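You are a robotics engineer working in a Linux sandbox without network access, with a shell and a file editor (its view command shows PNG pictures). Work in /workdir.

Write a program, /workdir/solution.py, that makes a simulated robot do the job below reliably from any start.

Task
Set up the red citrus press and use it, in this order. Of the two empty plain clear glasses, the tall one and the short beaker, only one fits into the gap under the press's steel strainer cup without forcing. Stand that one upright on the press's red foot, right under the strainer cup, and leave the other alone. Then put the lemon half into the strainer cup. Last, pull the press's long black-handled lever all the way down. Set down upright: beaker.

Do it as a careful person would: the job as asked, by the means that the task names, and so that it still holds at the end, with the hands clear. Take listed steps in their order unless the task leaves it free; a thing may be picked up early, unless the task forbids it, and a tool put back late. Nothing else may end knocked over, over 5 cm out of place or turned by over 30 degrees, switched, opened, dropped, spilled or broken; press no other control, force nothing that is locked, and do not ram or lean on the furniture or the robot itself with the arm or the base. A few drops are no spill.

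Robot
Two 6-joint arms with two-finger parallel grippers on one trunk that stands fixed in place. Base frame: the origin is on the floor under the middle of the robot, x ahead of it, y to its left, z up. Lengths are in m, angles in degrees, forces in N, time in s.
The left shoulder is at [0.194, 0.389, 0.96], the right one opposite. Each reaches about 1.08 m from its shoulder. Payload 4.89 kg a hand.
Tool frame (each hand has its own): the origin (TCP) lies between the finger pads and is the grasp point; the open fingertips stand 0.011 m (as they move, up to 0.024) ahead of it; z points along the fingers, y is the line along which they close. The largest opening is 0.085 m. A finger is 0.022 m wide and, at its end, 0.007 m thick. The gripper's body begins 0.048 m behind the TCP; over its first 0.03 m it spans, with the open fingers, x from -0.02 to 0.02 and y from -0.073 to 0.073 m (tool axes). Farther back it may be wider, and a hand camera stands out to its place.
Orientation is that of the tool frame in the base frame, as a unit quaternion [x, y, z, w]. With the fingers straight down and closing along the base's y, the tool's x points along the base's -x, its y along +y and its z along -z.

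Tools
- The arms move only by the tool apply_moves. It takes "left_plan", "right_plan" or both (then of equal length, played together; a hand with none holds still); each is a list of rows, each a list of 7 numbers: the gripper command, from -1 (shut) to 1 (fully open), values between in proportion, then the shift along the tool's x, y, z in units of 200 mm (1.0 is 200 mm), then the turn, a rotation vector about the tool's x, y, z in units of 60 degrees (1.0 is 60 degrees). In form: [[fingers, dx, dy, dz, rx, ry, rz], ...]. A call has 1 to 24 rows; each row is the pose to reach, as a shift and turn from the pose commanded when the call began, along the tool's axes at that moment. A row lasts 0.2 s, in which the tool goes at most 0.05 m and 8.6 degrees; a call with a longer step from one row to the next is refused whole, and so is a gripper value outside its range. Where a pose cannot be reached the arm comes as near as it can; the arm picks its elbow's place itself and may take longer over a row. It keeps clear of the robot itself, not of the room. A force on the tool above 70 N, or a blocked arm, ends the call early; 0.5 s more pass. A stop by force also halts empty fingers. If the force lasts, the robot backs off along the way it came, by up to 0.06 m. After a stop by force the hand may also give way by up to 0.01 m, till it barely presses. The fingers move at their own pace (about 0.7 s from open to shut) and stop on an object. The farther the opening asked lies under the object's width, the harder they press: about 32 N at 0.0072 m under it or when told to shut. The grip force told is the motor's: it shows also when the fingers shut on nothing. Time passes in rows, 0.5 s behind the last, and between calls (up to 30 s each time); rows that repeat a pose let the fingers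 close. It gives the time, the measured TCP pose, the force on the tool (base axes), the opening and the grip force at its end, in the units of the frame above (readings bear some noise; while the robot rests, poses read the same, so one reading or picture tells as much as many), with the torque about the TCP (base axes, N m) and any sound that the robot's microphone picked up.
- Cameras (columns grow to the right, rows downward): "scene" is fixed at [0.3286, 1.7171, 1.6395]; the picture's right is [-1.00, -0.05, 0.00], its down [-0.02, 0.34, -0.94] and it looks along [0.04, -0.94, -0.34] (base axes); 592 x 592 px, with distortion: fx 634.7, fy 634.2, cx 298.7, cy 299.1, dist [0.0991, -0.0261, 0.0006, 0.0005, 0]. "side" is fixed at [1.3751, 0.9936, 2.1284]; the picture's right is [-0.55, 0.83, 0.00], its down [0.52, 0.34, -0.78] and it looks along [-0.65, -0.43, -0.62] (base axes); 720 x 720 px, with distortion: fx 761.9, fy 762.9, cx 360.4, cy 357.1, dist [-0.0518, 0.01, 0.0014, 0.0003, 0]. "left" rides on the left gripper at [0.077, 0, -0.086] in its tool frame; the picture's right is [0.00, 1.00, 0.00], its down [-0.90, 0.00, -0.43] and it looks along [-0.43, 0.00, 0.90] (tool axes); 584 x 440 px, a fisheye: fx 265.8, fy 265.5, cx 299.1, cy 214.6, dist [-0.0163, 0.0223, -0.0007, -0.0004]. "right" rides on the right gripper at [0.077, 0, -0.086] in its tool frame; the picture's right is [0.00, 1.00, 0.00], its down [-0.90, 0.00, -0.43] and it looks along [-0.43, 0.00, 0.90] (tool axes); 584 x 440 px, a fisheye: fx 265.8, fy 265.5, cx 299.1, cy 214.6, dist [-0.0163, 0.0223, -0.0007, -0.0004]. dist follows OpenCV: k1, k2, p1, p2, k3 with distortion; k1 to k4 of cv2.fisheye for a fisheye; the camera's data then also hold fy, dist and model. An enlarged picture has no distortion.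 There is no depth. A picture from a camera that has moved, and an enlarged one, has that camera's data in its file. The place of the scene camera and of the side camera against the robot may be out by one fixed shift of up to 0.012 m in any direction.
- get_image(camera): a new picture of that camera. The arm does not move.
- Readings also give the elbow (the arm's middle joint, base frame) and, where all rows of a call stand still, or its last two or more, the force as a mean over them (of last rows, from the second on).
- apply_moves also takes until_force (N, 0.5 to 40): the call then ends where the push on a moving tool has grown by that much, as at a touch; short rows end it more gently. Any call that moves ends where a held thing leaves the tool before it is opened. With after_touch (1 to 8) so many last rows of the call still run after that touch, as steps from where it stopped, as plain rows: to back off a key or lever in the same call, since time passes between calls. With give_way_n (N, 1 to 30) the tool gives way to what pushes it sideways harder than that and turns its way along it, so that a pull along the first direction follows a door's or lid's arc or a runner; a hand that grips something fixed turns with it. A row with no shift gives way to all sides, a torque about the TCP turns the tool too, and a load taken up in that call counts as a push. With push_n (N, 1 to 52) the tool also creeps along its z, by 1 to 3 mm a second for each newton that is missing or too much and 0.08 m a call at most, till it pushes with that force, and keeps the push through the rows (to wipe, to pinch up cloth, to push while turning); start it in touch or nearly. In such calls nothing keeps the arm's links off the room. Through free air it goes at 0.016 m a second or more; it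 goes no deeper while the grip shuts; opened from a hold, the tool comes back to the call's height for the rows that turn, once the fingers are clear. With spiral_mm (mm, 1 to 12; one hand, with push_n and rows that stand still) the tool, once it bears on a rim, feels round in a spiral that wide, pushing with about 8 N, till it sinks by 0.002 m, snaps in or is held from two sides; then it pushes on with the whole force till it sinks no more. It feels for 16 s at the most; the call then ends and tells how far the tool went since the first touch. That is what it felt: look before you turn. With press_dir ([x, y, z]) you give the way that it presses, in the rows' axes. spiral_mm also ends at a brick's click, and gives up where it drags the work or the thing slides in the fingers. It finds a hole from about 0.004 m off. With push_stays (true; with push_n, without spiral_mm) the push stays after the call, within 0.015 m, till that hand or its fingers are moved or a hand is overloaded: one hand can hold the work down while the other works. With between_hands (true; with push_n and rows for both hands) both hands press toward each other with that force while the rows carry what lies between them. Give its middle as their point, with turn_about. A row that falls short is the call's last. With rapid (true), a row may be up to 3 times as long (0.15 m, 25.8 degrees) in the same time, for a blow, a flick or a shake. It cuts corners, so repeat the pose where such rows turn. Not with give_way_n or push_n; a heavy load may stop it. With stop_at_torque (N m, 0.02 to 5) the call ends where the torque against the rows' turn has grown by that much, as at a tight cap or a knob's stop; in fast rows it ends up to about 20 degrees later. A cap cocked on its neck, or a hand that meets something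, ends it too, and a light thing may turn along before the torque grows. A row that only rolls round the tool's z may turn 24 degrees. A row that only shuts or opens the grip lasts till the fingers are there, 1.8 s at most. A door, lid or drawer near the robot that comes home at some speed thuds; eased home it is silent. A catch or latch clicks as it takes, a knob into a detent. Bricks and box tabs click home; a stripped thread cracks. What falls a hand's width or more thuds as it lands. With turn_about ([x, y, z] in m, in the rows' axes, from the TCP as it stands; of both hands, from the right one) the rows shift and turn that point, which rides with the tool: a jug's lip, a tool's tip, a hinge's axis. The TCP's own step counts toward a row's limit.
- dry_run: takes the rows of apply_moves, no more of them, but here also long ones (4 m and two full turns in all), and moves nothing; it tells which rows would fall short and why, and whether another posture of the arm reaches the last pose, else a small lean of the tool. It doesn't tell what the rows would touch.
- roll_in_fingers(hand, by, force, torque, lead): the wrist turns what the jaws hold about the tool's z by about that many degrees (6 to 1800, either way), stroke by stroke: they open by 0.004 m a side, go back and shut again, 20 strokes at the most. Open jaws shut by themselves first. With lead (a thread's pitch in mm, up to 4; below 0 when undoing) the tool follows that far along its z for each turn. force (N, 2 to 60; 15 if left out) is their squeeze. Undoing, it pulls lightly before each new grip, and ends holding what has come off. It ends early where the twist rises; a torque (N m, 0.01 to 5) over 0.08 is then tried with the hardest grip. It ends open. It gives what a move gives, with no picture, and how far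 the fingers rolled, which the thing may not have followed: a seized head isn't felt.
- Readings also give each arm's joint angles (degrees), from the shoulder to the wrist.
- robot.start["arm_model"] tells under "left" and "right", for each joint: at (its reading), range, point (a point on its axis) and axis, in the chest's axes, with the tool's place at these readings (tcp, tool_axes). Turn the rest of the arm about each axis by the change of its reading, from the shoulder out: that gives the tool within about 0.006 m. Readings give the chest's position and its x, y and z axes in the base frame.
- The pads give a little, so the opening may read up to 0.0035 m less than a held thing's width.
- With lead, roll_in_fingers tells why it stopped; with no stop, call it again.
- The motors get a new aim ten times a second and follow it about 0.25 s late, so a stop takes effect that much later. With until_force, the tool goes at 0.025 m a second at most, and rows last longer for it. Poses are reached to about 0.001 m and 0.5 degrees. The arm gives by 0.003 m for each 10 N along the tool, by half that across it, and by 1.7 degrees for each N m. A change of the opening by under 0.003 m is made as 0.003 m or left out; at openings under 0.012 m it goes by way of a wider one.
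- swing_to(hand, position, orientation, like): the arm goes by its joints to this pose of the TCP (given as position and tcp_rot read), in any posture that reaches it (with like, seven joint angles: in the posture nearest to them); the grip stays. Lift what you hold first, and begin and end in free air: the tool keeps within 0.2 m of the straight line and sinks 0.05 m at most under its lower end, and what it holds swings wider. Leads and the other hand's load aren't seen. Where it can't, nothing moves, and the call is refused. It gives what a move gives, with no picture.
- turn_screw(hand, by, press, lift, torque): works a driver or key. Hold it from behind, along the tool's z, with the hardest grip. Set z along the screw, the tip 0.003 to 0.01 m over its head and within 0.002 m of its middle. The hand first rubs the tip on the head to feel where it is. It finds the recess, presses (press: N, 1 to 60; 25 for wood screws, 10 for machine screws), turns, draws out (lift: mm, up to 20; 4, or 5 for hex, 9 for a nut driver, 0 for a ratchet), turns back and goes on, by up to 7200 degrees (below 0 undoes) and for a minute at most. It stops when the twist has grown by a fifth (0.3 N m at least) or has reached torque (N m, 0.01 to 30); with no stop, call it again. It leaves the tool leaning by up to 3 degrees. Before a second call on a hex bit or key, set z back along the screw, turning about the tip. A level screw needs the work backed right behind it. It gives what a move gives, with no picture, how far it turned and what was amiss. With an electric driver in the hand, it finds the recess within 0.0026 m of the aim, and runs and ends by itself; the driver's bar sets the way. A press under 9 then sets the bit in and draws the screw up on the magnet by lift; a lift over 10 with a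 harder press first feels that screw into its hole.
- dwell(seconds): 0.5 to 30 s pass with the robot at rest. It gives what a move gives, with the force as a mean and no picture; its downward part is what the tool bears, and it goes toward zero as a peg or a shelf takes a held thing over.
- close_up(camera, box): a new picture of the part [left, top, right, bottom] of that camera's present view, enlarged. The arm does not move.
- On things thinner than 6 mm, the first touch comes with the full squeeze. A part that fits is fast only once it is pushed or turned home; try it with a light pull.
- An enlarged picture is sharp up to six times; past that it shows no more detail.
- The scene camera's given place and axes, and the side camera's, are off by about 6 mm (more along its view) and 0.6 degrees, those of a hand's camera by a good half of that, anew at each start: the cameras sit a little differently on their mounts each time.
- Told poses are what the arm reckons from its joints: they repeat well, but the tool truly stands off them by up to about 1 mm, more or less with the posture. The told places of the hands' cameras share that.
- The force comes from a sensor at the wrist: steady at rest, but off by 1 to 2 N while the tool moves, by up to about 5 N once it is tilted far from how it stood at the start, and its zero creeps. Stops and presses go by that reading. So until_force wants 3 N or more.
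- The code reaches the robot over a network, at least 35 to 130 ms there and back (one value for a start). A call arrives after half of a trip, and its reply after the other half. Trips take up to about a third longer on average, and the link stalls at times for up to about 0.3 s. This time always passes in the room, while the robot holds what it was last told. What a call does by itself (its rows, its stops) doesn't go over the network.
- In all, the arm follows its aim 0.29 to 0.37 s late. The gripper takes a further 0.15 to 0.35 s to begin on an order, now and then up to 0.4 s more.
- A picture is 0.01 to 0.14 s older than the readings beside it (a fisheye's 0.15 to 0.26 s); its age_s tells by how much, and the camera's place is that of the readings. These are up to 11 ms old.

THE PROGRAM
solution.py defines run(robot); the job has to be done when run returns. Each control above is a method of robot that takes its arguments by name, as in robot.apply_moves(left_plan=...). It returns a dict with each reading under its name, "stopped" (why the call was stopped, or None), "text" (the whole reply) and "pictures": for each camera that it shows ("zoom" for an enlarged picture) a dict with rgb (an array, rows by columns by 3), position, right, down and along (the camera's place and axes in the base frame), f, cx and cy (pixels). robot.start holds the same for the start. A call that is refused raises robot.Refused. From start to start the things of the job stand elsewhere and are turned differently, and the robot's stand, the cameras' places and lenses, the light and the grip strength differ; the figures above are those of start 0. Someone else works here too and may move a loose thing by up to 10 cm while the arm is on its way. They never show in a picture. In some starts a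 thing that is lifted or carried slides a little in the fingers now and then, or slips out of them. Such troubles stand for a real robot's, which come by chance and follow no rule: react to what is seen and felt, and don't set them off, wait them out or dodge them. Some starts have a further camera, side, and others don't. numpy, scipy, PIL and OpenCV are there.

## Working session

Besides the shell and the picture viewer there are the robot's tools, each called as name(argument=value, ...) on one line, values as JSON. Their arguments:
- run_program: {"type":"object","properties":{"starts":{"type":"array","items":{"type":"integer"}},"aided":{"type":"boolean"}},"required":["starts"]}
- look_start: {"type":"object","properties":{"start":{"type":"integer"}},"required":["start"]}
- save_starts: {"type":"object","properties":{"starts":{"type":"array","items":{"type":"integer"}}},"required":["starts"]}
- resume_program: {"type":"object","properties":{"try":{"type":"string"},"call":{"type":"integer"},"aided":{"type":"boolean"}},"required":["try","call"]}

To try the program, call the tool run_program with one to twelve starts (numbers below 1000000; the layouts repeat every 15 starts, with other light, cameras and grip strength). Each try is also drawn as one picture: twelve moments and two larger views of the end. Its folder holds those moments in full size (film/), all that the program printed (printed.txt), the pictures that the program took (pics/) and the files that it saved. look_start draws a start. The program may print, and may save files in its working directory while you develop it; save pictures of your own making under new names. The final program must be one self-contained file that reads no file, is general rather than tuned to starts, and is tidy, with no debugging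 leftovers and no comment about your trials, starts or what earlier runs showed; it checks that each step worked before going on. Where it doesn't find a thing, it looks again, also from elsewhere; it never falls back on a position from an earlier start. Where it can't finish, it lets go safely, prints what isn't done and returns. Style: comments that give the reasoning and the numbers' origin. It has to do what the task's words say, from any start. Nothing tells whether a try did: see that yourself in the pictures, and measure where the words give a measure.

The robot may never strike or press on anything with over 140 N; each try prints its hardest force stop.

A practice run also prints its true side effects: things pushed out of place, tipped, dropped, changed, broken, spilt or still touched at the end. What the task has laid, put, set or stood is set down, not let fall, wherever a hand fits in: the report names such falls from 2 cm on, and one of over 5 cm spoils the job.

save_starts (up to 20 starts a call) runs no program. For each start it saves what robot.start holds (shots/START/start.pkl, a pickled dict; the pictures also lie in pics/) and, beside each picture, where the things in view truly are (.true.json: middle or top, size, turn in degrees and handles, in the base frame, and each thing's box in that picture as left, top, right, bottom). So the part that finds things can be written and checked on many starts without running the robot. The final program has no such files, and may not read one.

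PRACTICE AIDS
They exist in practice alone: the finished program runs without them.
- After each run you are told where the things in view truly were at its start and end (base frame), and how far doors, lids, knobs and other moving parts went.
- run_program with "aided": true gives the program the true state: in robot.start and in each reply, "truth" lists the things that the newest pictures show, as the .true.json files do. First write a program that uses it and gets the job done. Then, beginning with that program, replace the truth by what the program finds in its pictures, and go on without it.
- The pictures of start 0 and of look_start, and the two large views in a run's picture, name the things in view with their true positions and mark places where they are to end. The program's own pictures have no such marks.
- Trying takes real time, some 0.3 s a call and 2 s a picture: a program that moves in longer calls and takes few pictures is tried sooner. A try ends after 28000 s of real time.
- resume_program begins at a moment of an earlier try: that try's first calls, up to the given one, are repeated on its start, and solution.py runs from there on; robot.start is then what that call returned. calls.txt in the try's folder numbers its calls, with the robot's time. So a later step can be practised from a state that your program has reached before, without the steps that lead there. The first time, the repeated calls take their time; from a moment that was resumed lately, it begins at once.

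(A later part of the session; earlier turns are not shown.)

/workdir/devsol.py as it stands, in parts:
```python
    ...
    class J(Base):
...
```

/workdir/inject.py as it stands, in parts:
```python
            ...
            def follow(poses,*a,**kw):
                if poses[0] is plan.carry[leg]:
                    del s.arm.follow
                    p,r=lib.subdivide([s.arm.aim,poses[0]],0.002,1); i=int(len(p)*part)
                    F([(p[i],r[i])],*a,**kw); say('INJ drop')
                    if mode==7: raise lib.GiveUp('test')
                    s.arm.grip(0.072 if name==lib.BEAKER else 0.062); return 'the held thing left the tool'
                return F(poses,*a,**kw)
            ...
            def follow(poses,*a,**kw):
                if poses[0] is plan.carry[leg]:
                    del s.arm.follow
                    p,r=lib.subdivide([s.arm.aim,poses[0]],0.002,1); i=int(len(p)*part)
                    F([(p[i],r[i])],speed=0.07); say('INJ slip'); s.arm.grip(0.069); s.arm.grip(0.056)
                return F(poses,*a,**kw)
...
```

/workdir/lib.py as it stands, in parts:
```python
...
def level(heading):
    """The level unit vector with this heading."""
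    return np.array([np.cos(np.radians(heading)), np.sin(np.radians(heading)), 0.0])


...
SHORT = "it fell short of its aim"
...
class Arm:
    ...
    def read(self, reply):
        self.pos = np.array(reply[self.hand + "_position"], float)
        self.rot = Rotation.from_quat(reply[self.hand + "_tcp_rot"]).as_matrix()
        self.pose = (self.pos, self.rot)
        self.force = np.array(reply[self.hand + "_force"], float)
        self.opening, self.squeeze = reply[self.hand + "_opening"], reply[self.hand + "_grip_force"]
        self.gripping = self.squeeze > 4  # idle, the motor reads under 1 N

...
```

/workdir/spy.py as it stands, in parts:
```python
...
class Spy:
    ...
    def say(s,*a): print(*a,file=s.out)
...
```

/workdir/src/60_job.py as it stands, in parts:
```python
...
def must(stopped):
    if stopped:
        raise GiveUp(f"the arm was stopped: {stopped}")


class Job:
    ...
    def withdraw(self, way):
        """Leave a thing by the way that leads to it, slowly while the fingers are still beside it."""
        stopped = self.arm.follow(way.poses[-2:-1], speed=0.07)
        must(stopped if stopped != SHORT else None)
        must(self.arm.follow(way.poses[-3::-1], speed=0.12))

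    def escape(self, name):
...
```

```bash
cd /workdir && cat src/40_vision.py
```

```text
# ---------------------------------------------------------------------------------------------------
# Finding things in pictures
# ---------------------------------------------------------------------------------------------------
# There is no depth, but every thing has a known size and stands on a known level. So each finder takes
# an array of places where the thing might stand and scores how well the picture agrees with each.

class View:
    """One picture with the geometry of its camera.

    mount is how the camera truly sits against its told place: a shift and a rotation vector in its own axes.
    """

    def __init__(self, name, picture, mount):
        self.name, self.picture, self.mount = name, picture, mount
        self.rgb = np.asarray(picture["rgb"], np.float32)

    def camera(self, mount=None):
        """The camera's position and its axes (right, down, along) as columns."""
        mount = self.mount if mount is None else mount
        position = np.array(self.picture["position"], float)
        axes = np.array([self.picture[key] for key in ("right", "down", "along")], float).T
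        return position + axes @ mount[:3], axes @ Rotation.from_rotvec(mount[3:]).as_matrix()

    def project(self, points, mount=None):
        """Pixels by OpenCV's lens models; points too far off the axis for them land far outside the picture."""
        position, axes = self.camera(mount)
        x, y, z = np.moveaxis((np.asarray(points, float) - position) @ axes, -1, 0)
        r, k = np.hypot(x, y) + 1e-12, self.picture.get("dist")
        if self.picture.get("model") == "fisheye":
            off_axis = np.arctan2(r, z)
            scale = off_axis * np.polyval([*k[::-1], 1], off_axis ** 2) / r
            a, b, valid = x * scale, y * scale, off_axis < 1.1
        else:
            a, b, valid = x / np.maximum(z, 1e-6), y / np.maximum(z, 1e-6), r < (3 * z if k is None else z)
            if k is not None:
                r2 = a * a + b * b
                scale = np.polyval([k[4], k[1], k[0], 1], r2)
                a, b = (a * scale + 2 * k[2] * a * b + k[3] * (r2 + 2 * a * a),
                        b * scale + 2 * k[3] * a * b + k[2] * (r2 + 2 * b * b))
        f = self.picture["f"]
        pixels = np.stack([self.picture["cx"] + f * a, self.picture["cy"] + self.picture.get("fy", f) * b], -1)
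        return np.where(valid[..., None], pixels, -1e4)

    def sample(self, image, points):
        """Values of an image at a 2-D array of points; NaN outside the picture."""
        pixels = self.project(points).astype(np.float32)
        return cv2.remap(image, pixels, None, cv2.INTER_LINEAR, borderValue=[np.nan] * 4)

    def scale(self, point):
        """Pixels per metre at a point."""
        across = unit(np.cross(point - self.camera()[0], UP) + 1e-9) * 0.001
        return np.linalg.norm(self.project(point + across) - self.project(point)) / 0.001


def peak(scores):
    return np.unravel_index(np.argmax(scores), scores.shape)


def mean_seen(maps):
    """The mean over those of several maps that hold a value, else 0."""
    return np.nansum(maps, 0) / np.maximum(np.isfinite(maps).sum(0), 1)


def contrast(image, inside, around):
    """At every place, the mean over a shape less the mean over its surround."""
    kernel = inside / inside.sum() - around / around.sum()
    return cv2.filter2D(image.astype(np.float32), -1, kernel.astype(np.float32), borderType=cv2.BORDER_REPLICATE)


def match_rectangle(image, step, low, high, yaws, bonus=0.0):
    """Score, index and yaw of the best place for a rectangle that is brighter than the 0.025 m round it."""
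    patch = grid([0, 0, 0], np.hypot(*np.maximum(np.abs(low), np.abs(high))) + 0.03, step)
    shape, matches = box((*low, -1), (*high, 1)), []
    for yaw in yaws:
        outside = shape(patch @ turn(UP, yaw))
        scores = bonus + contrast(image, outside < 0, (outside > 0) & (outside < 0.025))
        matches.append((scores.max(), peak(scores), yaw))
    return max(matches)


def redness(view):
    """0 to 1, as a share of the brightness. Unequal green and blue count against it, to rule out wood and syrup."""
    r, g, b = np.moveaxis(cv2.GaussianBlur(view.rgb, (0, 0), 0.8), -1, 0)
    return np.clip(((r - np.maximum(g, b) - 0.7 * np.abs(g - b)) / (r + 15) - 0.15) / 0.22, 0, 1)


def match_press(views, near=None):
    """The press's frame to about 0.01 m, and a score: up to 1 for a red foot, plus 0.5 for a red column on it."""
    if near is None:  # anywhere within the arms' reach
        step, yaws = 0.008, np.radians(np.arange(0, 360, 5))
        places = grid([0.7, 0, 0], (0.6, 1.1), step)
    else:
        step, yaws = 0.003, near.yaw + np.radians(np.arange(-40, 41, 2))
        places = grid(near.to_base(PIVOT * FLAT), 0.3, step)
    red = [redness(view) for view in views]

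    def red_at(z):
        return mean_seen([view.sample(image, places + z * UP) for view, image in zip(views, red)])

    column = np.mean([red_at(z) for z in np.arange(FOOT_Z + 0.028, PIVOT[2] - 0.005, 0.03)], 0)
    low, high = FOOT_LOW - PIVOT[:2], FOOT_HIGH - PIVOT[:2]  # the foot, as it lies round the column
    score, index, yaw = match_rectangle(red_at(FOOT_Z), step, low, high, yaws, column / 2)
    x, y, _ = places[index] - turn(UP, yaw) @ PIVOT
    return Frame(x, y, yaw), score


def match_grid(view, press, radius=0.037, reach=0.028):
    """The middle of the strainer's grid, and the correlation with its white rings, which lie 0.007 m apart.

    Rings and spokes share the pattern, so a grid in plain sight gives about 0.5.
    """
    step = 0.0005
    places = press.to_base(grid([0, 0, GRID_Z], radius + reach, step))
    patch = np.nan_to_num(view.sample(view.rgb.mean(2), places), nan=128)
    r = np.linalg.norm(grid([0, 0, 0], radius, step), axis=-1)
    rings = np.cos(2 * np.pi * (r - 0.004) / 0.007) * ((r > 0.009) & (r < radius))
    match = cv2.matchTemplate(patch, rings.astype(np.float32), cv2.TM_CCOEFF_NORMED)
    return places[tuple(np.array(peak(match)) + len(rings) // 2)], match.max()


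def match_screw(view, press, screw):
    """A screw head near its expected place, as a 0.009 m spot unlike the paint round it, and a score up to 1."""
    step = 0.0005
    places = press.to_base(grid(screw, 0.02, step))
    patch = view.sample(view.rgb, places)
    if np.isnan(patch).any():
        return None, 0
    r = np.linalg.norm(grid([0, 0, 0], 0.009, step), axis=-1)
    unlike = np.linalg.norm(patch - cv2.medianBlur(patch.astype(np.uint8), 41), axis=-1)
    scores = contrast(np.minimum(unlike / 60, 1), r < 0.0045, (r > 0.0055) & (r < 0.009))
    return places[peak(scores)], scores.max()


def press_marks(view, press):
    """(view, point on the press, where it was found) for the grid and for each screw in plain sight.

    Under a third of the full score a match is chance.
    """
    marks = []
    found, score = match_grid(view, press)
    if score > 0.15:
        marks.append((view, GRID_Z * UP, found))
        press = Frame(*found[:2], press.yaw)
    eye = press.from_base(view.camera()[0])
    screens = union([FIXTURES[part] for part in ("column", "bracket", "strainer", "syrup")])
    for screw in SCREWS:
        if screens(screw + np.arange(0.02, 0.3, 0.004)[:, None] * unit(eye - screw)).min() > 0.015:
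            found, score = match_screw(view, press, screw)
            if score > 0.3:
                marks.append((view, screw, found))
    return marks


def fit_press(marks, press):
    """The press's frame and the camera's mount that best explain the marks, and by how far each is missed."""
    noise = 0.0007  # about one step of the searches
    pixels = [view.project(found) for view, _, found in marks]
    scales = [view.scale(found) for view, _, found in marks]

    def misfit(x):
        frame = Frame(*x[:3])
        misses = [(view.project(frame.to_base(point), x[3:]) - pixel) / scale / noise
                  for (view, point, _), pixel, scale in zip(marks, pixels, scales)]
        # A hand camera is said to sit off by about 0.003 m and 0.3 degrees.
        return np.concatenate([*misses, x[3:6] / 0.003, x[6:] / np.radians(0.3)])

    fit = least_squares(misfit, [*press.origin[:2], press.yaw, *np.zeros(6)], loss="soft_l1", x_scale=0.01)
    return Frame(*fit.x[:3]), fit.x[3:], np.linalg.norm(fit.fun[:-6].reshape(-1, 2), axis=1) * noise


def match_board(view, places, step):
    """The pale cutting board's frame, and a score up to 1; the counter sets the brightness to compare with."""
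    bright = np.nan_to_num(view.sample(view.rgb[..., :2].mean(2), places + BOARD_Z * UP))
    counter, top = np.percentile(bright[bright > 0], [50, 97])
    pale = np.clip((bright - counter) / (top - counter + 1), 0, 1)
    score, index, yaw = match_rectangle(pale, step, -BOARD_SIZE / 2, BOARD_SIZE / 2, np.radians(np.arange(0, 180, 3)))
    return Frame(*places[index][:2], yaw), score


def thin_lines(view, sigma):
    """For each of 12 directions, how clearly a thin line runs through each pixel, from 0 to 1.

    A line curves the brightness across itself but not along, and unlike an edge has no slope at its middle.
    On the logarithm, faint lines count alike in light and shade; 1.5 % of the brightness gives a half.
    """
    image = cv2.GaussianBlur(np.log(view.rgb.mean(2) + 20), (0, 0), sigma)
    x, y = (cv2.Sobel(image, -1, *order) * sigma / 8 for order in ((1, 0), (0, 1)))
    xx, xy, yy = (cv2.Sobel(image, -1, *order) * sigma ** 2 / 4 for order in ((2, 0), (1, 1), (0, 2)))
    maps = []
    for angle in np.arange(12) * np.pi / 12:
        c, s = float(np.cos(angle)), float(np.sin(angle))
        across, along = xx * s * s - 2 * xy * c * s + yy * c * c, xx * c * c + 2 * xy * c * s + yy * s * s
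        line = np.maximum(np.abs(across) - np.abs(along) - 1.5 * np.abs(y * c - x * s), 0)
        maps.append(cv2.GaussianBlur(cv2.dilate(line / (line + 0.015), np.ones((3, 3))), (0, 0), sigma / 2))
    return np.array(maps)


def rim_scores(view, name, places):
    """How much of a glass's rim, the one part of it that always shows, is seen for each place, up to 1."""
    middles = places + HEIGHT[name] * UP
    # The wall is 0.002 m thick: that sets the ring's radius and the blur that brings it out best.
    ring = [view.project(middles + (RADIUS[name] - 0.001) * level(angle)) for angle in range(0, 360, 9)]
    lines = thin_lines(view, max(0.0007 * view.scale(middles.mean((0, 1))), 0.8))
    lines = np.pad(lines, ((0, 0), (1, 1), (1, 1)))  # what lies outside the picture scores nothing
    total = 0
    for k, here in enumerate(ring):
        tangent = ring[k - 1] - ring[(k + 1) % len(ring)]
        direction = np.round(np.arctan2(tangent[..., 1], tangent[..., 0]) * 12 / np.pi).astype(int) % 12
        column, row = np.moveaxis(np.clip(np.round(here + 1), 0, np.array(lines.shape[:0:-1]) - 1).astype(int), -1, 0)
        # Lines that cross the ring count against it, so that grain and print cancel out.
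        total = total + lines[direction, row, column] - lines[direction - 6, row, column]
    return total / len(ring)


def lemon_scores(view, places):
    """On how much of its outline a lemon half at each place is yellower inside than outside, up to 1.

    Only the outline counts, since glare may bleach the middle and the board is yellowish itself.
    """
    r, g, b = np.moveaxis(cv2.GaussianBlur(view.rgb, (0, 0), 1.0), -1, 0)
    yellow = (2 * np.minimum(r, g) - r - b) / (r + 15)
    skin = np.array([RADIUS[LEMON] * np.cos(rise) * level(heading) + LEMON_DOME * np.sin(rise) * UP
                     for rise in np.radians(range(0, 90, 10)) for heading in range(0, 360, 10)])
    hull = cv2.convexHull(view.project(places.mean((0, 1)) + skin).astype(np.float32), returnPoints=False)
    outline = skin[hull[:, 0]]
    middle, total = outline.mean(0), 0
    for point in outline:
        # 0.002 m to either side of it; a step of 0.15 in yellowness is a clear one.
        inside, outside = (view.sample(yellow, places + middle + k * (point - middle)) for k in (0.93, 1.08))
        total = total + np.nan_to_num(np.tanh((inside - outside) / 0.15))
    return total / len(outline)


def possible(view, press, name, places):
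    """Where a thing could stand and be seen: in the cup, or on the counter and not in or behind a fixture."""
    places, eye = press.from_base(places), press.from_base(view.camera()[0])
    if places[..., 2].min() > SPOUT_Z:
        return np.hypot(places[..., 0], places[..., 1]) < CUP_RADIUS
    solid = union([shape for part, shape in FIXTURES.items() if part not in ("counter", "foot")])
    top = places + HEIGHT[name] * UP
    roomy = np.minimum(solid(places + 0.01 * UP), solid(top - 0.01 * UP)) > 0.015
    unhidden = np.minimum.reduce([solid(top + far * unit(eye - top)) for far in np.arange(0.02, 0.2, 0.02)]) > 0
    return roomy & unhidden & (FIXTURES["counter"](places - 0.1 * UP) < 0)
```

```bash
cd /workdir && cat inject.py && cat devsol.py && cat rep.py && cat build.sh
```

```text
import os, numpy as np
def apply(lib,robot,say):
    n=int(os.getcwd().split('start')[-1]); mode,k=n//1500,n%15
    J=lib.Job; st={'on':True}
    if mode in(1,2):   # beaker set down off centre
        a=np.radians(n*77%360); d=(0.012 if mode==1 else 0.022)*np.array([np.cos(a),np.sin(a),0])
        T,SD=J.target,J.set_down
        def target(s,name): return T(s,name)+(d if name==lib.BEAKER and st['on'] else 0)
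        def set_down(s,name,way):
            SD(s,name,way)
            if name==lib.BEAKER and way.poses[-1][0][2]>0.955 and np.linalg.norm((way.poses[-1][0]-T(s,name))[:2])<0.04 and st['on']:
                st['on']=False; say('INJ',d.round(3)); s.check(name)
        J.target,J.set_down=target,set_down
    if mode in(3,4,5,6,7,8,9,10):   # thing let go on the way
        name,leg,part={3:(lib.BEAKER,1,.6),4:(lib.BEAKER,2,.7),5:(lib.LEMON,2,.6),6:(lib.LEMON,3,.9),7:(lib.BEAKER,1,.5),8:(lib.LEMON,3,.25),9:(lib.LEMON,3,.55),10:(lib.LEMON,3,.7)}[mode]
        C=J.carry
        def carry(s,nm,plan):
            if nm!=name or not st['on']: return C(s,nm,plan)
            st['on']=False; F=s.arm.follow
            def follow(poses,*a,**kw):
                if poses[0] is plan.carry[leg]:
                    del s.arm.follow
                    p,r=lib.subdivide([s.arm.aim,poses[0]],0.002,1); i=int(len(p)*part)
                    F([(p[i],r[i])],*a,**kw); say('INJ drop')
                    if mode==7: raise lib.GiveUp('test')
                    s.arm.grip(0.072 if name==lib.BEAKER else 0.062); return 'the held thing left the tool'
                return F(poses,*a,**kw)
            s.arm.follow=follow
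            return C(s,nm,plan)
        J.carry=carry
    if mode in(11,12,13,14):   # beaker slips down to the surface and is held again
        C=J.carry
        def carry(s,nm,plan):
            if nm!=lib.BEAKER or not st['on'] or plan.carry[-1][0][2]<.975: return C(s,nm,plan)
            st['on']=False; F=s.arm.follow
            leg,part={11:(-1,0),12:(-1,.35),13:(1,.5),14:(-1,.7)}[mode]
            def follow(poses,*a,**kw):
                if poses[0] is plan.carry[leg]:
                    del s.arm.follow
                    p,r=lib.subdivide([s.arm.aim,poses[0]],0.002,1); i=int(len(p)*part)
                    F([(p[i],r[i])],speed=0.07); say('INJ slip'); s.arm.grip(0.069); s.arm.grip(0.056)
                return F(poses,*a,**kw)
            s.arm.follow=follow
            return C(s,nm,plan)
        J.carry=carry
    if mode in(15,16):   # only one way in for picks off the foot
        W=lib.beaker_ways
        lib.beaker_ways=lambda place,*a:[w for w in W(place,*a) if place[2]>.905 or w.cost=={15:.005,16:.004}[mode]]
    if mode==17: lib.STEEP_BEAKER_DIPS=(43,)
    if mode: robot.start['pictures'].pop('side',None)
import sys; sys.path.insert(0,'/workdir')
import numpy as np, lib, traceback, os
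from spy import Spy
np.set_printoptions(precision=4,suppress=True,linewidth=200)
def run(robot0):
    robot=Spy(robot0); say=lambda *a: robot.say('   #',*[round(float(x),3) if isinstance(x,(float,np.floating)) else x for x in a])
    Base=lib.Job
    class J(Base):
        def scores(s,*a): r=Base.scores(s,*a); s.last=r.max(); return r
        def spot(s,view,name,near,reach): r=Base.spot(s,view,name,near,reach); say('spot',name,r,s.last); return r
        def find_press(s): Base.find_press(s); say('coarse',s.press.origin,s.press.yaw)
        def measure_press(s): Base.measure_press(s); say('fine',np.array([*s.press.origin[:2],s.press.yaw]),s.mount*1000)
        def survey(s):
            Base.survey(s); T={'beaker':'juice beaker'}
            say('board',s.board and s.press.from_base(s.board.origin),s.board and np.degrees(s.board.yaw-s.press.yaw),1)
            say('survey',*[(n[:4],p.round(3).tolist(),T.get(n,n) in robot.th and round(1e3*float(np.linalg.norm(p[:2]-robot.th[T.get(n,n)]['centre'][:2])),1)) for n,p in s.places.items()])
        def plan(s,name,banned): p,t=Base.plan(s,name,banned); say('plan',name,p and (p.pick.heading,p.put.heading,len(p.carry)),t); return p,t
        def move(s,*a): r=Base.move(s,*a); say('move',r); return r
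        def escape(s,name): say('LOST',name); Base.escape(s,name)
        def make_way(s,arm,path): r=Base.make_way(s,arm,path); r or say('noway'); return r
        def work_lever(s,arm,hold): r=Base.work_lever(s,arm,hold); say('lever',arm.hand,tuple(hold),r); return r
    lib.Job=J
    if os.path.exists('/workdir/inject.py'):
        import inject; inject.apply(lib,robot,say)
    try: lib.run(robot)
    except Exception as e: robot.say(traceback.format_exc()); print('CRASH',repr(e))
"""Short report of a run's logs: python3 rep.py 015 [starts]"""
import sys,glob,re,json,numpy as np
for d in sorted(glob.glob(f'/workdir/runs/{sys.argv[1]}_start*'),key=lambda d:int(d.split('start')[-1])):
    s=int(d.split('start')[-1])
    if sys.argv[2:] and str(s) not in sys.argv[2:]: continue
    L=open(d+'/log.txt').read().split('\n'); N=[l[5:] for l in L if l.startswith('   #')]; J=json.load(open(d+'/log.json'))
    f=lambda l,k=-1: float(l.split()[k]); out=[f'{s}({s%15})']
    for l in N:
        if l.startswith('survey'): out.append('S['+','.join(f'{a[0]}{b}' for a,b in re.findall(r"\('(\w+)', \[[^\]]*\], ([\w.]+)\)",l))+']')
        elif l.startswith('spot'): out.append(l[5]+('?' if 'None' in l else '')+f'{f(l):.2f}'[1:])
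        elif l.startswith('move') : out.append('|' if 'True' in l else 'BAN')
        elif l.startswith(('LOST','noway','INJ')): out.append(l.upper())
        elif l.startswith('plan') and 'None' in l: out.append('NOPLAN')
        elif l.startswith('lever'): out.append(l[6:].replace(' ',''))
    T=J[-1]['truth']; c=np.array(T["press's strainer"]['top'][:2])
    out+=['off %.0f/%.0f'%tuple(1e3*np.linalg.norm(T[n]['centre'][:2]-c) for n in('juice beaker','lemon half'))]
    out+=['S%.0f'%max(max(r['read'].get(h+'_grip_force',0) for h in('left','right')) for r in J)]
    out+=['F%.0f'%max(max(r['read'].get(h+'_force',[0,0,0])[2] for h in('left','right')) for r in J)]
    out+=['min%.1f'%min(r['truth']['press lever']['now'] for r in J)]
    out+=[l[:80] for l in L if l.startswith('REFUSED')]
    print(*out)
#!/bin/bash
cd /workdir; cat src/[0-9]*.py > lib.py
```

```bash
cd /workdir && python3 - <<'E'
p='src/60_job.py'; s=open(p).read()
old='''        stopped = self.arm.follow(way.poses[-2:-1], speed=0.07)
        must(stopped if stopped != SHORT else None)
        must(self.arm.follow(way.poses[-3::-1], speed=0.12))
'''
new='''        top, looking, near, _ = way.poses
        if self.arm.pos[2] < near[0][2]:  # a hand that was stopped higher up must not go on down
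            stopped = self.arm.follow([near], speed=0.07)
            must(stopped if stopped != SHORT else None)
        must(self.arm.follow([looking, top], speed=0.12))
'''
assert old in s; open(p,'w').write(s.replace(old,new))
p='inject.py'; s=open(p).read()
s=s.replace("    if mode: robot.start","""    if mode in(18,19):   # the program believes the thing 1.5-6 cm off, also at the last look
        name={18:lib.BEAKER,19:lib.LEMON}[mode]; rng=np.random.default_rng(n)
        P,S=J.plan,J.spot
        def plan(s,nm,banned):
            if nm!=name or not st['on']: return P(s,nm,banned)
            true=s.places[nm]
            for _ in range(6):
                a=rng.uniform(0,360); d=rng.uniform(.015,.06)*lib.level(a); s.places[nm]=true+d
                r=P(s,nm,banned)
                if r[0]:
                    st['lie']=true+d; st['on']=False; say('INJ',round(1e3*np.linalg.norm(d)),round((a-r[0].pick.heading+180)%360-180)); return r
            s.places[nm]=true; return P(s,nm,banned)
        def spot(s,view,nm,near,reach):
            return st.pop('lie') if nm==name and 'lie' in st else S(s,view,nm,near,reach)
        J.plan,J.spot=plan,spot
    if mode: robot.start""")
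open(p,'w').write(s)
E
./build.sh; cp devsol.py solution.py
```

```text
(no output)
```

run_program(starts=[27000,27001,27002,27003,27005,27006,27007,27009], aided=true)

```text
start 27000: the program ran to its end; ended at 237 s after 169 calls; force stops 0; side effects: none; picture: runs/035_start27000/film.png
truly, at the start (base frame, m): juice beaker middle [0.513, 0.641, 0.943], turned 67.0 degrees; foot of the press top [0.488, 0.502, 0.912], turned 45.0 degrees; lemon half middle [0.305, 0.84, 0.94], turned 22.0 degrees; press's strainer top [0.488, 0.502, 1.075], turned 45.0 degrees; press lever middle [0.566, 0.424, 1.298], turned to 100.0 degrees (shut 100.0, open 0.0)
truly, at the end (base frame, m): juice beaker middle [0.488, 0.503, 0.955], turned 66.0 degrees; foot of the press top [0.488, 0.502, 0.912], turned 45.0 degrees; lemon half middle [0.486, 0.503, 1.092], turned 21.0 degrees; press's strainer top [0.488, 0.502, 1.075], turned 45.0 degrees; press lever middle [0.566, 0.424, 1.298], turned to 100.0 degrees (shut 100.0, open 0.0)
truly, parts that move: press lever turns from 100 (shut) to 0 (open) degrees: 100 at the start, 0 to 100 on the way, 100 at the end; syrup pump slides from 0 (shut) to 13 (open) mm: -0 at the start, -0 to -0 on the way, -0 at the end
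The fingers missed the beaker.
The beaker slid by 0.012 m in the fingers.
Done: the beaker and the lemon half are in place, and the lever went all the way down.

start 27001: the program ran to its end; ended at 210 s after 156 calls; force stops 0; side effects: none; picture: runs/035_start27001/film.png
truly, at the start (base frame, m): juice beaker middle [0.662, 0.078, 0.943], turned 159.0 degrees; foot of the press top [0.7, -0.09, 0.912], turned 0.0 degrees; lemon half middle [0.893, 0.403, 0.94], turned 91.0 degrees; press's strainer top [0.7, -0.09, 1.075], turned 0.0 degrees; press lever middle [0.7, -0.201, 1.298], turned to 100.0 degrees (shut 100.0, open 0.0); syrup pump middle [0.865, -0.101, 1.094], slid to -0.0 (shut 0.0, open 0.013)
truly, at the end (base frame, m): juice beaker middle [0.701, -0.09, 0.955], turned 158.0 degrees; foot of the press top [0.7, -0.09, 0.912], turned 0.0 degrees; lemon half middle [0.7, -0.09, 1.093], turned 92.0 degrees; press's strainer top [0.7, -0.09, 1.075], turned 0.0 degrees; press lever middle [0.7, -0.201, 1.298], turned to 100.0 degrees (shut 100.0, open 0.0); syrup pump middle [0.865, -0.101, 1.094], slid to -0.0 (shut 0.0, open 0.013)
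truly, parts that move: press lever turns from 100 (shut) to 0 (open) degrees: 100 at the start, -0 to 100 on the way, 100 at the end; syrup pump slides from 0 (shut) to 13 (open) mm: -0 at the start, -0 to -0 on the way, -0 at the end; top bar drawer unit drawer slides from 0 (shut) to 475 (open) mm: 0 at the start, 0 to 0 on the way, 0 at the end; second bar drawer unit drawer slides from 0 (shut) to 475 (open) mm: 0 at the start, 0 to 0 on the way, 0 at the end
The fingers missed the beaker.
Done: the beaker and the lemon half are in place, and the lever went all the way down.

start 27002: the program ran to its end; ended at 226 s after 156 calls; force stops 0; side effects: none; picture: runs/035_start27002/film.png
truly, at the start (base frame, m): juice beaker middle [0.829, 0.139, 0.943], turned 98.0 degrees; foot of the press top [0.65, 0.01, 0.912], turned 0.0 degrees; lemon half middle [0.75, 0.398, 0.94], turned -31.0 degrees; press's strainer top [0.65, 0.01, 1.075], turned 0.0 degrees; press lever middle [0.65, -0.101, 1.298], turned to 100.0 degrees (shut 100.0, open 0.0); wooden board middle [0.75, 0.398, 0.911], turned 3.0 degrees; syrup pump middle [0.815, -0.001, 1.094], slid to -0.0 (shut 0.0, open 0.013)
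truly, at the end (base frame, m): juice beaker middle [0.648, 0.009, 0.955], turned 96.0 degrees; foot of the press top [0.65, 0.01, 0.912], turned 0.0 degrees; lemon half middle [0.651, 0.01, 1.092], turned -31.0 degrees; press's strainer top [0.65, 0.01, 1.075], turned 0.0 degrees; press lever middle [0.65, -0.101, 1.298], turned to 100.0 degrees (shut 100.0, open 0.0); syrup pump middle [0.815, -0.001, 1.094], slid to -0.0 (shut 0.0, open 0.013)
truly, parts that move: press lever turns from 100 (shut) to 0 (open) degrees: 100 at the start, -0 to 100 on the way, 100 at the end; syrup pump slides from 0 (shut) to 13 (open) mm: -0 at the start, -0 to -0 on the way, -0 at the end; second bar drawer unit drawer slides from 0 (shut) to 475 (open) mm: 0 at the start, 0 to 0 on the way, 0 at the end
The fingers missed the beaker.
Done: the beaker and the lemon half are in place, and the lever went all the way down.

start 27003: the program ran to its end; ended at 214 s after 156 calls; force stops 0; side effects: none; picture: runs/035_start27003/film.png
truly, at the start (base frame, m): juice beaker middle [0.748, 0.181, 0.943], turned -13.0 degrees; foot of the press top [0.65, 0.01, 0.912], turned 0.0 degrees; lemon half middle [0.88, 0.448, 0.94], turned 108.0 degrees; press's strainer top [0.65, 0.01, 1.075], turned 0.0 degrees; press lever middle [0.65, -0.101, 1.298], turned to 100.0 degrees (shut 100.0, open 0.0); syrup pump middle [0.815, -0.001, 1.094], slid to -0.0 (shut 0.0, open 0.013)
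truly, at the end (base frame, m): juice beaker middle [0.65, 0.01, 0.955], turned -13.0 degrees; foot of the press top [0.65, 0.01, 0.912], turned 0.0 degrees; lemon half middle [0.65, 0.01, 1.092], turned 107.0 degrees; press's strainer top [0.65, 0.01, 1.075], turned 0.0 degrees; press lever middle [0.65, -0.101, 1.298], turned to 100.0 degrees (shut 100.0, open 0.0); syrup pump middle [0.815, -0.001, 1.094], slid to -0.0 (shut 0.0, open 0.013)
truly, parts that move: press lever turns from 100 (shut) to 0 (open) degrees: 100 at the start, -0 to 100 on the way, 100 at the end; syrup pump slides from 0 (shut) to 13 (open) mm: -0 at the start, -0 to -0 on the way, -0 at the end; top bar drawer unit drawer slides from 0 (shut) to 475 (open) mm: 0 at the start, 0 to 0 on the way, 0 at the end; second bar drawer unit drawer slides from 0 (shut) to 475 (open) mm: 0 at the start, 0 to 0 on the way, 0 at the end
The fingers missed the beaker.
Done: the beaker and the lemon half are in place, and the lever went all the way down.

start 27005: the program ran to its end; ended at 234 s after 159 calls; force stops 0; side effects: none; picture: runs/035_start27005/film.png
truly, at the start (base frame, m): juice beaker middle [0.852, 0.072, 0.943], turned 65.0 degrees; foot of the press top [0.7, -0.04, 0.912], turned 0.0 degrees; lemon half middle [0.786, 0.334, 0.94], turned -60.0 degrees; press's strainer top [0.7, -0.04, 1.075], turned 0.0 degrees; press lever middle [0.7, -0.151, 1.298], turned to 100.0 degrees (shut 100.0, open 0.0); syrup pump middle [0.865, -0.051, 1.094], slid to -0.0 (shut 0.0, open 0.013)
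truly, at the end (base frame, m): juice beaker middle [0.7, -0.041, 0.955], turned 65.0 degrees; foot of the press top [0.7, -0.04, 0.912], turned 0.0 degrees; lemon half middle [0.701, -0.038, 1.093], turned -60.0 degrees; press's strainer top [0.7, -0.04, 1.075], turned 0.0 degrees; press lever middle [0.7, -0.151, 1.298], turned to 100.0 degrees (shut 100.0, open 0.0); syrup pump middle [0.865, -0.051, 1.094], slid to -0.0 (shut 0.0, open 0.013)
truly, parts that move: press lever turns from 100 (shut) to 0 (open) degrees: 100 at the start, -0 to 100 on the way, 100 at the end; syrup pump slides from 0 (shut) to 13 (open) mm: -0 at the start, -0 to -0 on the way, -0 at the end
The fingers missed the beaker.
Done: the beaker and the lemon half are in place, and the lever went all the way down.

start 27006: the program ran to its end; ended at 259 s after 212 calls; force stops 0; side effects: none; picture: runs/035_start27006/film.png
truly, at the start (base frame, m): juice beaker middle [0.751, 0.088, 0.943], turned 46.0 degrees; foot of the press top [0.65, -0.04, 0.912], turned 0.0 degrees; lemon half middle [0.815, 0.242, 0.94], turned 67.0 degrees; press's strainer top [0.65, -0.04, 1.075], turned 0.0 degrees; press lever middle [0.65, -0.151, 1.298], turned to 100.0 degrees (shut 100.0, open 0.0); wooden board middle [0.75, 0.284, 0.911], turned 3.0 degrees; syrup pump middle [0.815, -0.051, 1.094], slid to -0.0 (shut 0.0, open 0.013)
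truly, at the end (base frame, m): juice beaker middle [0.65, -0.04, 0.955], turned 45.0 degrees; foot of the press top [0.65, -0.04, 0.912], turned 0.0 degrees; lemon half middle [0.651, -0.039, 1.092], turned 67.0 degrees; press's strainer top [0.65, -0.04, 1.075], turned 0.0 degrees; press lever middle [0.65, -0.151, 1.298], turned to 100.0 degrees (shut 100.0, open 0.0); syrup pump middle [0.815, -0.051, 1.094], slid to -0.0 (shut 0.0, open 0.013)
truly, parts that move: press lever turns from 100 (shut) to 0 (open) degrees: 100 at the start, -0 to 100 on the way, 100 at the end; syrup pump slides from 0 (shut) to 13 (open) mm: -0 at the start, -0 to -0 on the way, -0 at the end
The fingers missed the beaker.
Done: the beaker and the lemon half are in place, and the lever went all the way down.

start 27007: the program ran to its end; ended at 306 s after 221 calls; force stops 0; side effects: none; picture: runs/035_start27007/film.png
truly, at the start (base frame, m): juice beaker middle [0.363, 0.561, 0.943], turned 179.0 degrees; foot of the press top [0.523, 0.396, 0.912], turned 45.0 degrees; lemon half middle [0.286, 0.803, 0.94], turned 57.0 degrees; press's strainer top [0.523, 0.396, 1.075], turned 45.0 degrees; press lever middle [0.601, 0.318, 1.298], turned to 100.0 degrees (shut 100.0, open 0.0)
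truly, at the end (base frame, m): juice beaker middle [0.523, 0.396, 0.955], turned 143.0 degrees; foot of the press top [0.523, 0.396, 0.912], turned 45.0 degrees; lemon half middle [0.524, 0.398, 1.093], turned 56.0 degrees; press's strainer top [0.523, 0.396, 1.075], turned 45.0 degrees; press lever middle [0.601, 0.318, 1.298], turned to 100.0 degrees (shut 100.0, open 0.0); syrup pump middle [0.648, 0.505, 1.094], slid to -0.0 (shut 0.0, open 0.013)
truly, parts that move: press lever turns from 100 (shut) to 0 (open) degrees: 100 at the start, -0 to 100 on the way, 100 at the end; syrup pump slides from 0 (shut) to 13 (open) mm: -0 at the start, -0 to -0 on the way, -0 at the end; top bar drawer unit drawer slides from 0 (shut) to 475 (open) mm: 0 at the start, 0 to 0 on the way, 0 at the end; second bar drawer unit drawer slides from 0 (shut) to 475 (open) mm: 0 at the start, 0 to 0 on the way, 0 at the end
The fingers missed the beaker.
The beaker is not where it was seen.
Done: the beaker and the lemon half are in place, and the lever went all the way down.

start 27009: the program ran to its end; ended at 311 s after 312 calls; force stops 0; side effects: lemon half was let fall 3 cm into its place; picture: runs/035_start27009/film.png
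truly, at the start (base frame, m): juice beaker middle [0.809, 0.105, 0.943], turned -110.0 degrees; foot of the press top [0.7, -0.09, 0.912], turned 0.0 degrees; lemon half middle [1.031, 0.326, 0.94], turned -18.0 degrees; press's strainer top [0.7, -0.09, 1.075], turned 0.0 degrees; press lever middle [0.7, -0.201, 1.298], turned to 100.0 degrees (shut 100.0, open 0.0); syrup pump middle [0.865, -0.101, 1.094], slid to -0.0 (shut 0.0, open 0.013)
truly, at the end (base frame, m): juice beaker middle [0.7, -0.091, 0.955], turned -110.0 degrees; foot of the press top [0.7, -0.09, 0.912], turned 0.0 degrees; lemon half middle [0.931, 0.228, 0.931], turned -11.0 degrees; press's strainer top [0.7, -0.09, 1.075], turned 0.0 degrees; press lever middle [0.7, -0.201, 1.298], turned to 100.0 degrees (shut 100.0, open 0.0); wooden board middle [0.918, 0.335, 0.911], turned 3.0 degrees; tall glass middle [1.128, 0.3, 0.975], turned 0.0 degrees; lid middle [0.99, -0.09, 1.066], turned 170.0 degrees; top bar drawer unit drawer middle [1.005, 0.205, 0.777], slid to 0.0 (shut 0.0, open 0.475); syrup pump middle [0.865, -0.101, 1.094], slid to -0.0 (shut 0.0, open 0.013); lemon juice bottle middle [0.99, -0.09, 0.986], turned 170.0 degrees; bar spoon middle [1.205, 0.134, 0.914], turned 1.0 degrees; sugar syrup bottle middle [0.865, -0.12, 0.981], turned 180.0 degrees; steel shaker middle [1.275, 0.055, 0.998], turned 0.0 degrees; coil strainer middle [1.149, -0.022, 0.916], turned 68.0 degrees
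truly, parts that move: press lever turns from 100 (shut) to 0 (open) degrees: 100 at the start, 100 to 100 on the way, 100 at the end; syrup pump slides from 0 (shut) to 13 (open) mm: -0 at the start, -0 to -0 on the way, -0 at the end; top bar drawer unit drawer slides from 0 (shut) to 475 (open) mm: 0 at the start, 0 to 0 on the way, 0 at the end; second bar drawer unit drawer slides from 0 (shut) to 475 (open) mm: 0 at the start, 0 to 0 on the way, 0 at the end
The fingers missed the beaker.
The beaker slid by 0.012 m in the fingers.
The beaker slid by 0.015 m in the fingers.
The lemon half slipped out of the fingers.
The lemon half is not where it was seen.
The lemon half is not where it was seen.
The lemon half is not where it was seen.
Not done: put the lemon half into the strainer; pull the lever down (the lemon half is not in its place: there is no clear way to move it).
```

```bash
cd /workdir && python3 rep.py 035 && grep -n "" runs/035_start27009/log.txt | sed -n '1,400p' | cut -c1-230 | awk '/plan lemon/{f=1} f' | head -90
```

```text
27000(0) l.98 S[l0.2,b1.9,t3.3] INJ 42 -100 BAN l.96 S[l1.7,b2.2,t1.4] b.58 LOST BEAKER | b.74 b.60 | l.98 S[b2.5,l0.2,t3.3] l.94 l.84 | b.63 left(-15,60,1)True off 1/2 S42 F57 min0.0
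27001(1) l.98 S[l0.9,b0.8,tFalse] INJ 59 -16 BAN l.98 S[l0.8,b1.5,tFalse] b.63 b.62 | l.98 S[b1.2,l1.7,t2.2] l.96 l.91 | b.59 right(0,0,1)True off 1/0 S36 F36 min-0.0
27002(2) l.97 S[l3.2,b2.8,tFalse] INJ 60 56 BAN l.97 S[l3.7,b2.5,t6.6] b.66 b.60 | l.98 S[b0.1,l4.0,t6.4] l.94 l.79 | b.61 left(-15,0,1)True off 2/1 S23 F43 min-0.0
27003(3) l.98 S[l1.0,b0.4,tFalse] INJ 58 110 BAN l.98 S[l0.9,b0.5,t1.4] b.65 b.64 | l.98 S[b2.0,l1.0,t3.4] l.82 l.78 | b.67 left(-15,0,1)True off 0/0 S44 F38 min-0.0
27005(5) l.98 S[l2.2,b1.4,tFalse] INJ 27 3 BAN l.98 S[l3.1,b1.7,t4.6] b.53 b.58 | l.99 S[b0.9,l1.9,t3.1] l.99 l.94 | b.60 right(0,-20,1)True off 1/2 S33 F40 min-0.0
27006(6) l.98 S[l1.5,b0.8,t1.9] INJ 27 86 BAN l.97 S[l2.1,b0.3,t3.4] b.60 b.64 | l.98 S[b0.3,l1.5,t3.4] l.91 l.84 | b.63 right(0,-20,1)True off 0/1 S31 F42 min-0.0
27007(7) l.95 S[l3.4,b1.3,t1.9] INJ 37 6 BAN l.96 S[l2.4,b1.3,t1.9] b.75 | l.95 S[l3.4,b1.8,t1.9] b?.14 | l.95 S[l1.7,b1.0,t1.7] b.63 b.58 | l.95 S[b1.2,l2.4,t1.9] l.88 l.77 | b.57 right(0,0,1)True off 0/2 S43 F36 min-0.0
27009(9) l.99 S[l3.8,b1.8,tFalse] INJ 48 131 BAN l.97 S[l3.6,b3.4,t1.7] b.61 LOST BEAKER | b.52 LOST BEAKER | b.58 b.59 | l.99 S[b1.0,l3.8,t3.4] l.83 LOST LEMON HALF l?.27 l?.30 l?.35 | l.93 S[b1.0,l11.4,t3.4] NOPLAN l.95 S[b1.0,l3.6,t1.6] l.75 | NOPLAN l.94 S[b1.0,l11.4,t3.4] NOPLAN l.96 S[b1.0,l3.6,t1.6] l.75 | NOPLAN l.93 S[b1.0,l12.8,t3.4] NOPLAN l.95 S[b1.0,l3.6,t1.6] l.75 | NOPLAN off 1/393 S21 F3 min100.0
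80:   # plan lemon half (-30, -30, 4) [ 0.7005 -0.0907  1.075 ]
81:141 170.6 bring/move/move/travel/follow l [1.0213, 0.3316, 1.1111] F [0.7, 0.4, 0.7] o 0.0803 0.1   ('juice', 0.7, -0.091, 0.955, 0) ('lemon', 1.031, 0.326, 0.94, 0) 100.0
82:143 172.6 bring/move/move/follow l [1.0213, 0.3319, 1.003] F [1.6, 0.9, 0.2] o 0.0803 0.0   ('juice', 0.7, -0.091, 0.955, 0) ('lemon', 1.031, 0.326, 0.94, 0) 100.0
83:   # spot lemon half [1.0335 0.3246 0.922 ] 0.835
84:147 176.9 bring/move/move/follow l [1.0332, 0.3245, 0.9477] F [1.0, 0.8, 0.4] o 0.0803 0.2   ('juice', 0.7, -0.091, 0.955, 0) ('lemon', 1.031, 0.326, 0.94, 0) 100.0
85:148 179.0 bring/move/move/take/grip/follow l [1.033, 0.3246, 0.9481] F [1.4, 0.8, 3.0] o 0.0516 19.7   ('juice', 0.7, -0.091, 0.955, 0) ('lemon', 1.031, 0.325, 0.94, 0) 100.0
86:149 180.5 bring/move/move/carry/follow l [1.0332, 0.3249, 0.9749] F [1.6, 0.8, -1.3] o 0.0516 20.5   ('juice', 0.7, -0.091, 0.955, 0) ('lemon', 1.031, 0.326, 0.967, 0) 100.0
87:150 182.4 bring/move/move/carry/follow l [0.9205, 0.2352, 0.9742] F [1.6, 1.2, -0.1] o 0.0 11.6 stopped in row 7 (left hand): the held thing left the tool; the commanded pose is now the measured one  ('juice', 0.7, -0.091, 0.95
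88:   # LOST lemon half
89:152 185.7 bring/move/move/carry/escape/escape/grip/follow l [0.9205, 0.2351, 0.9747] F [1.6, 1.2, 0.2] o 0.08 0.0   ('juice', 0.7, -0.091, 0.955, 0) ('lemon', 0.931, 0.228, 0.931, 34) 100.0
90:153 189.0 bring/move/move/carry/escape/escape/follow l [0.907, 0.2426, 1.1098] F [1.5, 0.9, 0.0] o 0.08 0.0   ('juice', 0.7, -0.091, 0.955, 0) ('lemon', 0.931, 0.228, 0.931, 34) 100.0
91:154 193.6 bring/move/move/check/look/travel/follow l [0.6877, -0.0552, 1.2399] F [1.6, 1.1, -0.9] o 0.0847 0.2   ('juice', 0.7, -0.091, 0.955, 0) ('lemon', 0.931, 0.228, 0.931, 34) 100.0
92:   # spot lemon half None 0.265
93:158 196.6 bring/move/move/check/look/travel/follow l [0.7109, -0.0308, 1.2316] F [1.4, 2.3, -0.9] o 0.0847 0.2   ('juice', 0.7, -0.091, 0.955, 0) ('lemon', 0.931, 0.228, 0.931, 34) 100.0
94:   # spot lemon half None 0.297
95:162 200.8 bring/move/move/check/look/travel/follow l [0.6683, -0.0716, 1.2402] F [0.8, 0.9, 0.2] o 0.0847 0.1   ('juice', 0.7, -0.091, 0.955, 0) ('lemon', 0.931, 0.228, 0.931, 34) 100.0
96:   # spot lemon half None 0.35
97:   # move True
98:166 205.2 bring/find/survey/survey/look/travel/follow l [0.7356, 0.2698, 1.3176] F [1.2, 1.1, -0.4] o 0.0847 0.1   ('juice', 0.7, -0.091, 0.955, 0) ('lemon', 0.931, 0.228, 0.931, 34) 100.0
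99:   # spot lemon half [0.9422 0.2257 0.9   ] 0.928
100:178 214.0 bring/find/survey/survey/look/travel/follow l [0.6603, 0.0638, 1.3173] F [-0.5, 0.1, 0.1] o 0.0847 0.0   ('juice', 0.7, -0.091, 0.955, 0) ('lemon', 0.931, 0.228, 0.931, 34) 100.0
101:   # board [0.2137 0.4181 0.    ] 3.089 1
102:   # survey ('beak', [0.701, -0.092, 0.912], 1.0) ('lemo', [0.942, 0.226, 0.9], 11.4) ('tall', [1.127, 0.297, 0.9], 3.4)
103:   # plan lemon half None None
104:187 219.1 bring/find/survey/survey/look/travel/follow l [0.6918, 0.1295, 1.3002] F [-0.2, -0.4, 0.0] o 0.0847 0.1   ('juice', 0.7, -0.091, 0.955, 0) ('lemon', 0.931, 0.228, 0.931, 34) 100.0
105:   # spot lemon half [0.929 0.231 0.922] 0.947
106:199 226.2 bring/find/survey/survey/look/travel/follow l [0.6822, 0.2295, 1.3169] F [0.8, 0.5, 0.5] o 0.0847 0.2   ('juice', 0.7, -0.091, 0.955, 0) ('lemon', 0.931, 0.228, 0.931, 34) 100.0
107:   # board [0.2137 0.4221 0.    ] 3.089 1
108:   # survey ('beak', [0.701, -0.092, 0.912], 1.0) ('lemo', [0.929, 0.231, 0.922], 3.6) ('tall', [1.127, 0.299, 0.9], 1.6)
109:   # plan lemon half (-60, -60, 4) [ 0.7005 -0.0907  1.075 ]
110:208 233.2 bring/move/move/travel/follow l [0.9212, 0.2439, 1.1106] F [0.9, 1.5, 0.5] o 0.08 0.1   ('juice', 0.7, -0.091, 0.955, 0) ('lemon', 0.931, 0.228, 0.931, 34) 100.0
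111:210 235.2 bring/move/move/follow l [0.9212, 0.2439, 1.0022] F [1.5, 1.0, -0.2] o 0.08 0.1   ('juice', 0.7, -0.091, 0.955, 0) ('lemon', 0.931, 0.228, 0.931, 34) 100.0
112:   # spot lemon half [0.9408 0.2147 0.9   ] 0.747
113:214 238.0 bring/move/move/follow l [0.9221, 0.2442, 1.1108] F [0.9, 1.2, -0.3] o 0.08 0.1   ('juice', 0.7, -0.091, 0.955, 0) ('lemon', 0.931, 0.228, 0.931, 34) 100.0
114:   # move True
115:   # plan lemon half None None
116:215 241.2 bring/find/survey/survey/look/travel/follow l [0.7358, 0.2703, 1.3169] F [0.8, 1.2, -0.6] o 0.0847 0.0   ('juice', 0.7, -0.091, 0.955, 0) ('lemon', 0.931, 0.228, 0.931, 34) 100.0
117:   # spot lemon half [0.9422 0.2257 0.9   ] 0.939
118:227 250.0 bring/find/survey/survey/look/travel/follow l [0.6601, 0.0637, 1.3181] F [-0.6, 0.0, -0.4] o 0.0847 0.0   ('juice', 0.7, -0.091, 0.955, 0) ('lemon', 0.931, 0.228, 0.931, 34) 100.0
119:   # board [0.2137 0.4181 0.    ] 0.089 1
120:   # survey ('beak', [0.701, -0.092, 0.912], 1.0) ('lemo', [0.942, 0.226, 0.9], 11.4) ('tall', [1.127, 0.297, 0.9], 3.4)
121:   # plan lemon half None None
122:236 255.5 bring/find/survey/survey/look/travel/follow l [0.6921, 0.1295, 1.3006] F [0.0, -0.3, 0.2] o 0.0847 0.0   ('juice', 0.7, -0.091, 0.955, 0) ('lemon', 0.931, 0.228, 0.931, 34) 100.0
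123:   # spot lemon half [0.929 0.231 0.922] 0.961
124:248 262.5 bring/find/survey/survey/look/travel/follow l [0.6825, 0.2289, 1.3174] F [0.6, 0.1, 0.0] o 0.0847 0.0   ('juice', 0.7, -0.091, 0.955, 0) ('lemon', 0.931, 0.228, 0.931, 34) 100.0
125:   # board [0.2137 0.4221 0.    ] 3.089 1
126:   # survey ('beak', [0.701, -0.092, 0.912], 1.0) ('lemo', [0.929, 0.231, 0.922], 3.6) ('tall', [1.127, 0.299, 0.9], 1.6)
127:   # plan lemon half (-60, -60, 4) [ 0.7005 -0.0907  1.075 ]
128:257 269.9 bring/move/move/travel/follow l [0.9211, 0.244, 1.1104] F [0.9, 0.9, 0.4] o 0.08 0.1   ('juice', 0.7, -0.091, 0.955, 0) ('lemon', 0.931, 0.228, 0.931, 34) 100.0
129:259 271.9 bring/move/move/follow l [0.9216, 0.2439, 1.0017] F [1.4, 1.7, 1.1] o 0.08 0.0   ('juice', 0.7, -0.091, 0.955, 0) ('lemon', 0.931, 0.228, 0.931, 34) 100.0
130:   # spot lemon half [0.9408 0.2147 0.9   ] 0.751
131:263 274.6 bring/move/move/follow l [0.9218, 0.2437, 1.1101] F [1.4, 1.3, -0.4] o 0.08 0.1   ('juice', 0.7, -0.091, 0.955, 0) ('lemon', 0.931, 0.228, 0.931, 34) 100.0
132:   # move True
133:   # plan lemon half None None
134:264 277.9 bring/find/survey/survey/look/travel/follow l [0.7359, 0.2699, 1.3173] F [0.8, 0.5, -0.1] o 0.0847 0.0   ('juice', 0.7, -0.091, 0.955, 0) ('lemon', 0.931, 0.228, 0.931, 34) 100.0
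135:   # spot lemon half [0.9435 0.2251 0.9   ] 0.929
136:276 286.9 bring/find/survey/survey/look/travel/follow l [0.6599, 0.0639, 1.3169] F [0.2, 0.1, -0.1] o 0.0847 0.0   ('juice', 0.7, -0.091, 0.955, 0) ('lemon', 0.931, 0.228, 0.931, 34) 100.0
137:   # board [0.2137 0.4181 0.    ] 0.089 1
138:   # survey ('beak', [0.701, -0.092, 0.912], 1.0) ('lemo', [0.943, 0.225, 0.9], 12.8) ('tall', [1.127, 0.297, 0.9], 3.4)
139:   # plan lemon half None None
140:285 292.1 bring/find/survey/survey/look/travel/follow l [0.6916, 0.1297, 1.3003] F [-0.2, 0.3, -0.3] o 0.0847 0.0   ('juice', 0.7, -0.091, 0.955, 0) ('lemon', 0.931, 0.228, 0.931, 34) 100.0
141:   # spot lemon half [0.929 0.231 0.922] 0.952
142:297 299.2 bring/find/survey/survey/look/travel/follow l [0.6822, 0.2284, 1.3172] F [0.9, 0.7, 0.3] o 0.0847 0.0   ('juice', 0.7, -0.091, 0.955, 0) ('lemon', 0.931, 0.228, 0.931, 34) 100.0
143:   # board [0.2177 0.4221 0.    ] 3.089 1
144:   # survey ('beak', [0.701, -0.092, 0.912], 1.0) ('lemo', [0.929, 0.231, 0.922], 3.6) ('tall', [1.127, 0.299, 0.9], 1.6)
145:   # plan lemon half (-60, -60, 4) [ 0.7005 -0.0907  1.075 ]
146:306 306.5 bring/move/move/travel/follow l [0.9213, 0.2444, 1.1101] F [1.5, 1.2, -0.3] o 0.08 0.0   ('juice', 0.7, -0.091, 0.955, 0) ('lemon', 0.931, 0.228, 0.931, 34) 100.0
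147:308 308.6 bring/move/move/follow l [0.9213, 0.2442, 1.0017] F [1.4, 1.3, 0.3] o 0.08 0.1   ('juice', 0.7, -0.091, 0.955, 0) ('lemon', 0.931, 0.228, 0.931, 34) 100.0
148:   # spot lemon half [0.9413 0.2138 0.9   ] 0.748
149:312 311.4 bring/move/move/follow l [0.9213, 0.244, 1.1101] F [1.2, 1.5, -0.9] o 0.08 0.1   ('juice', 0.7, -0.091, 0.955, 0) ('lemon', 0.931, 0.228, 0.931, 34) 100.0
150:   # move True
151:   # plan lemon half None None
```

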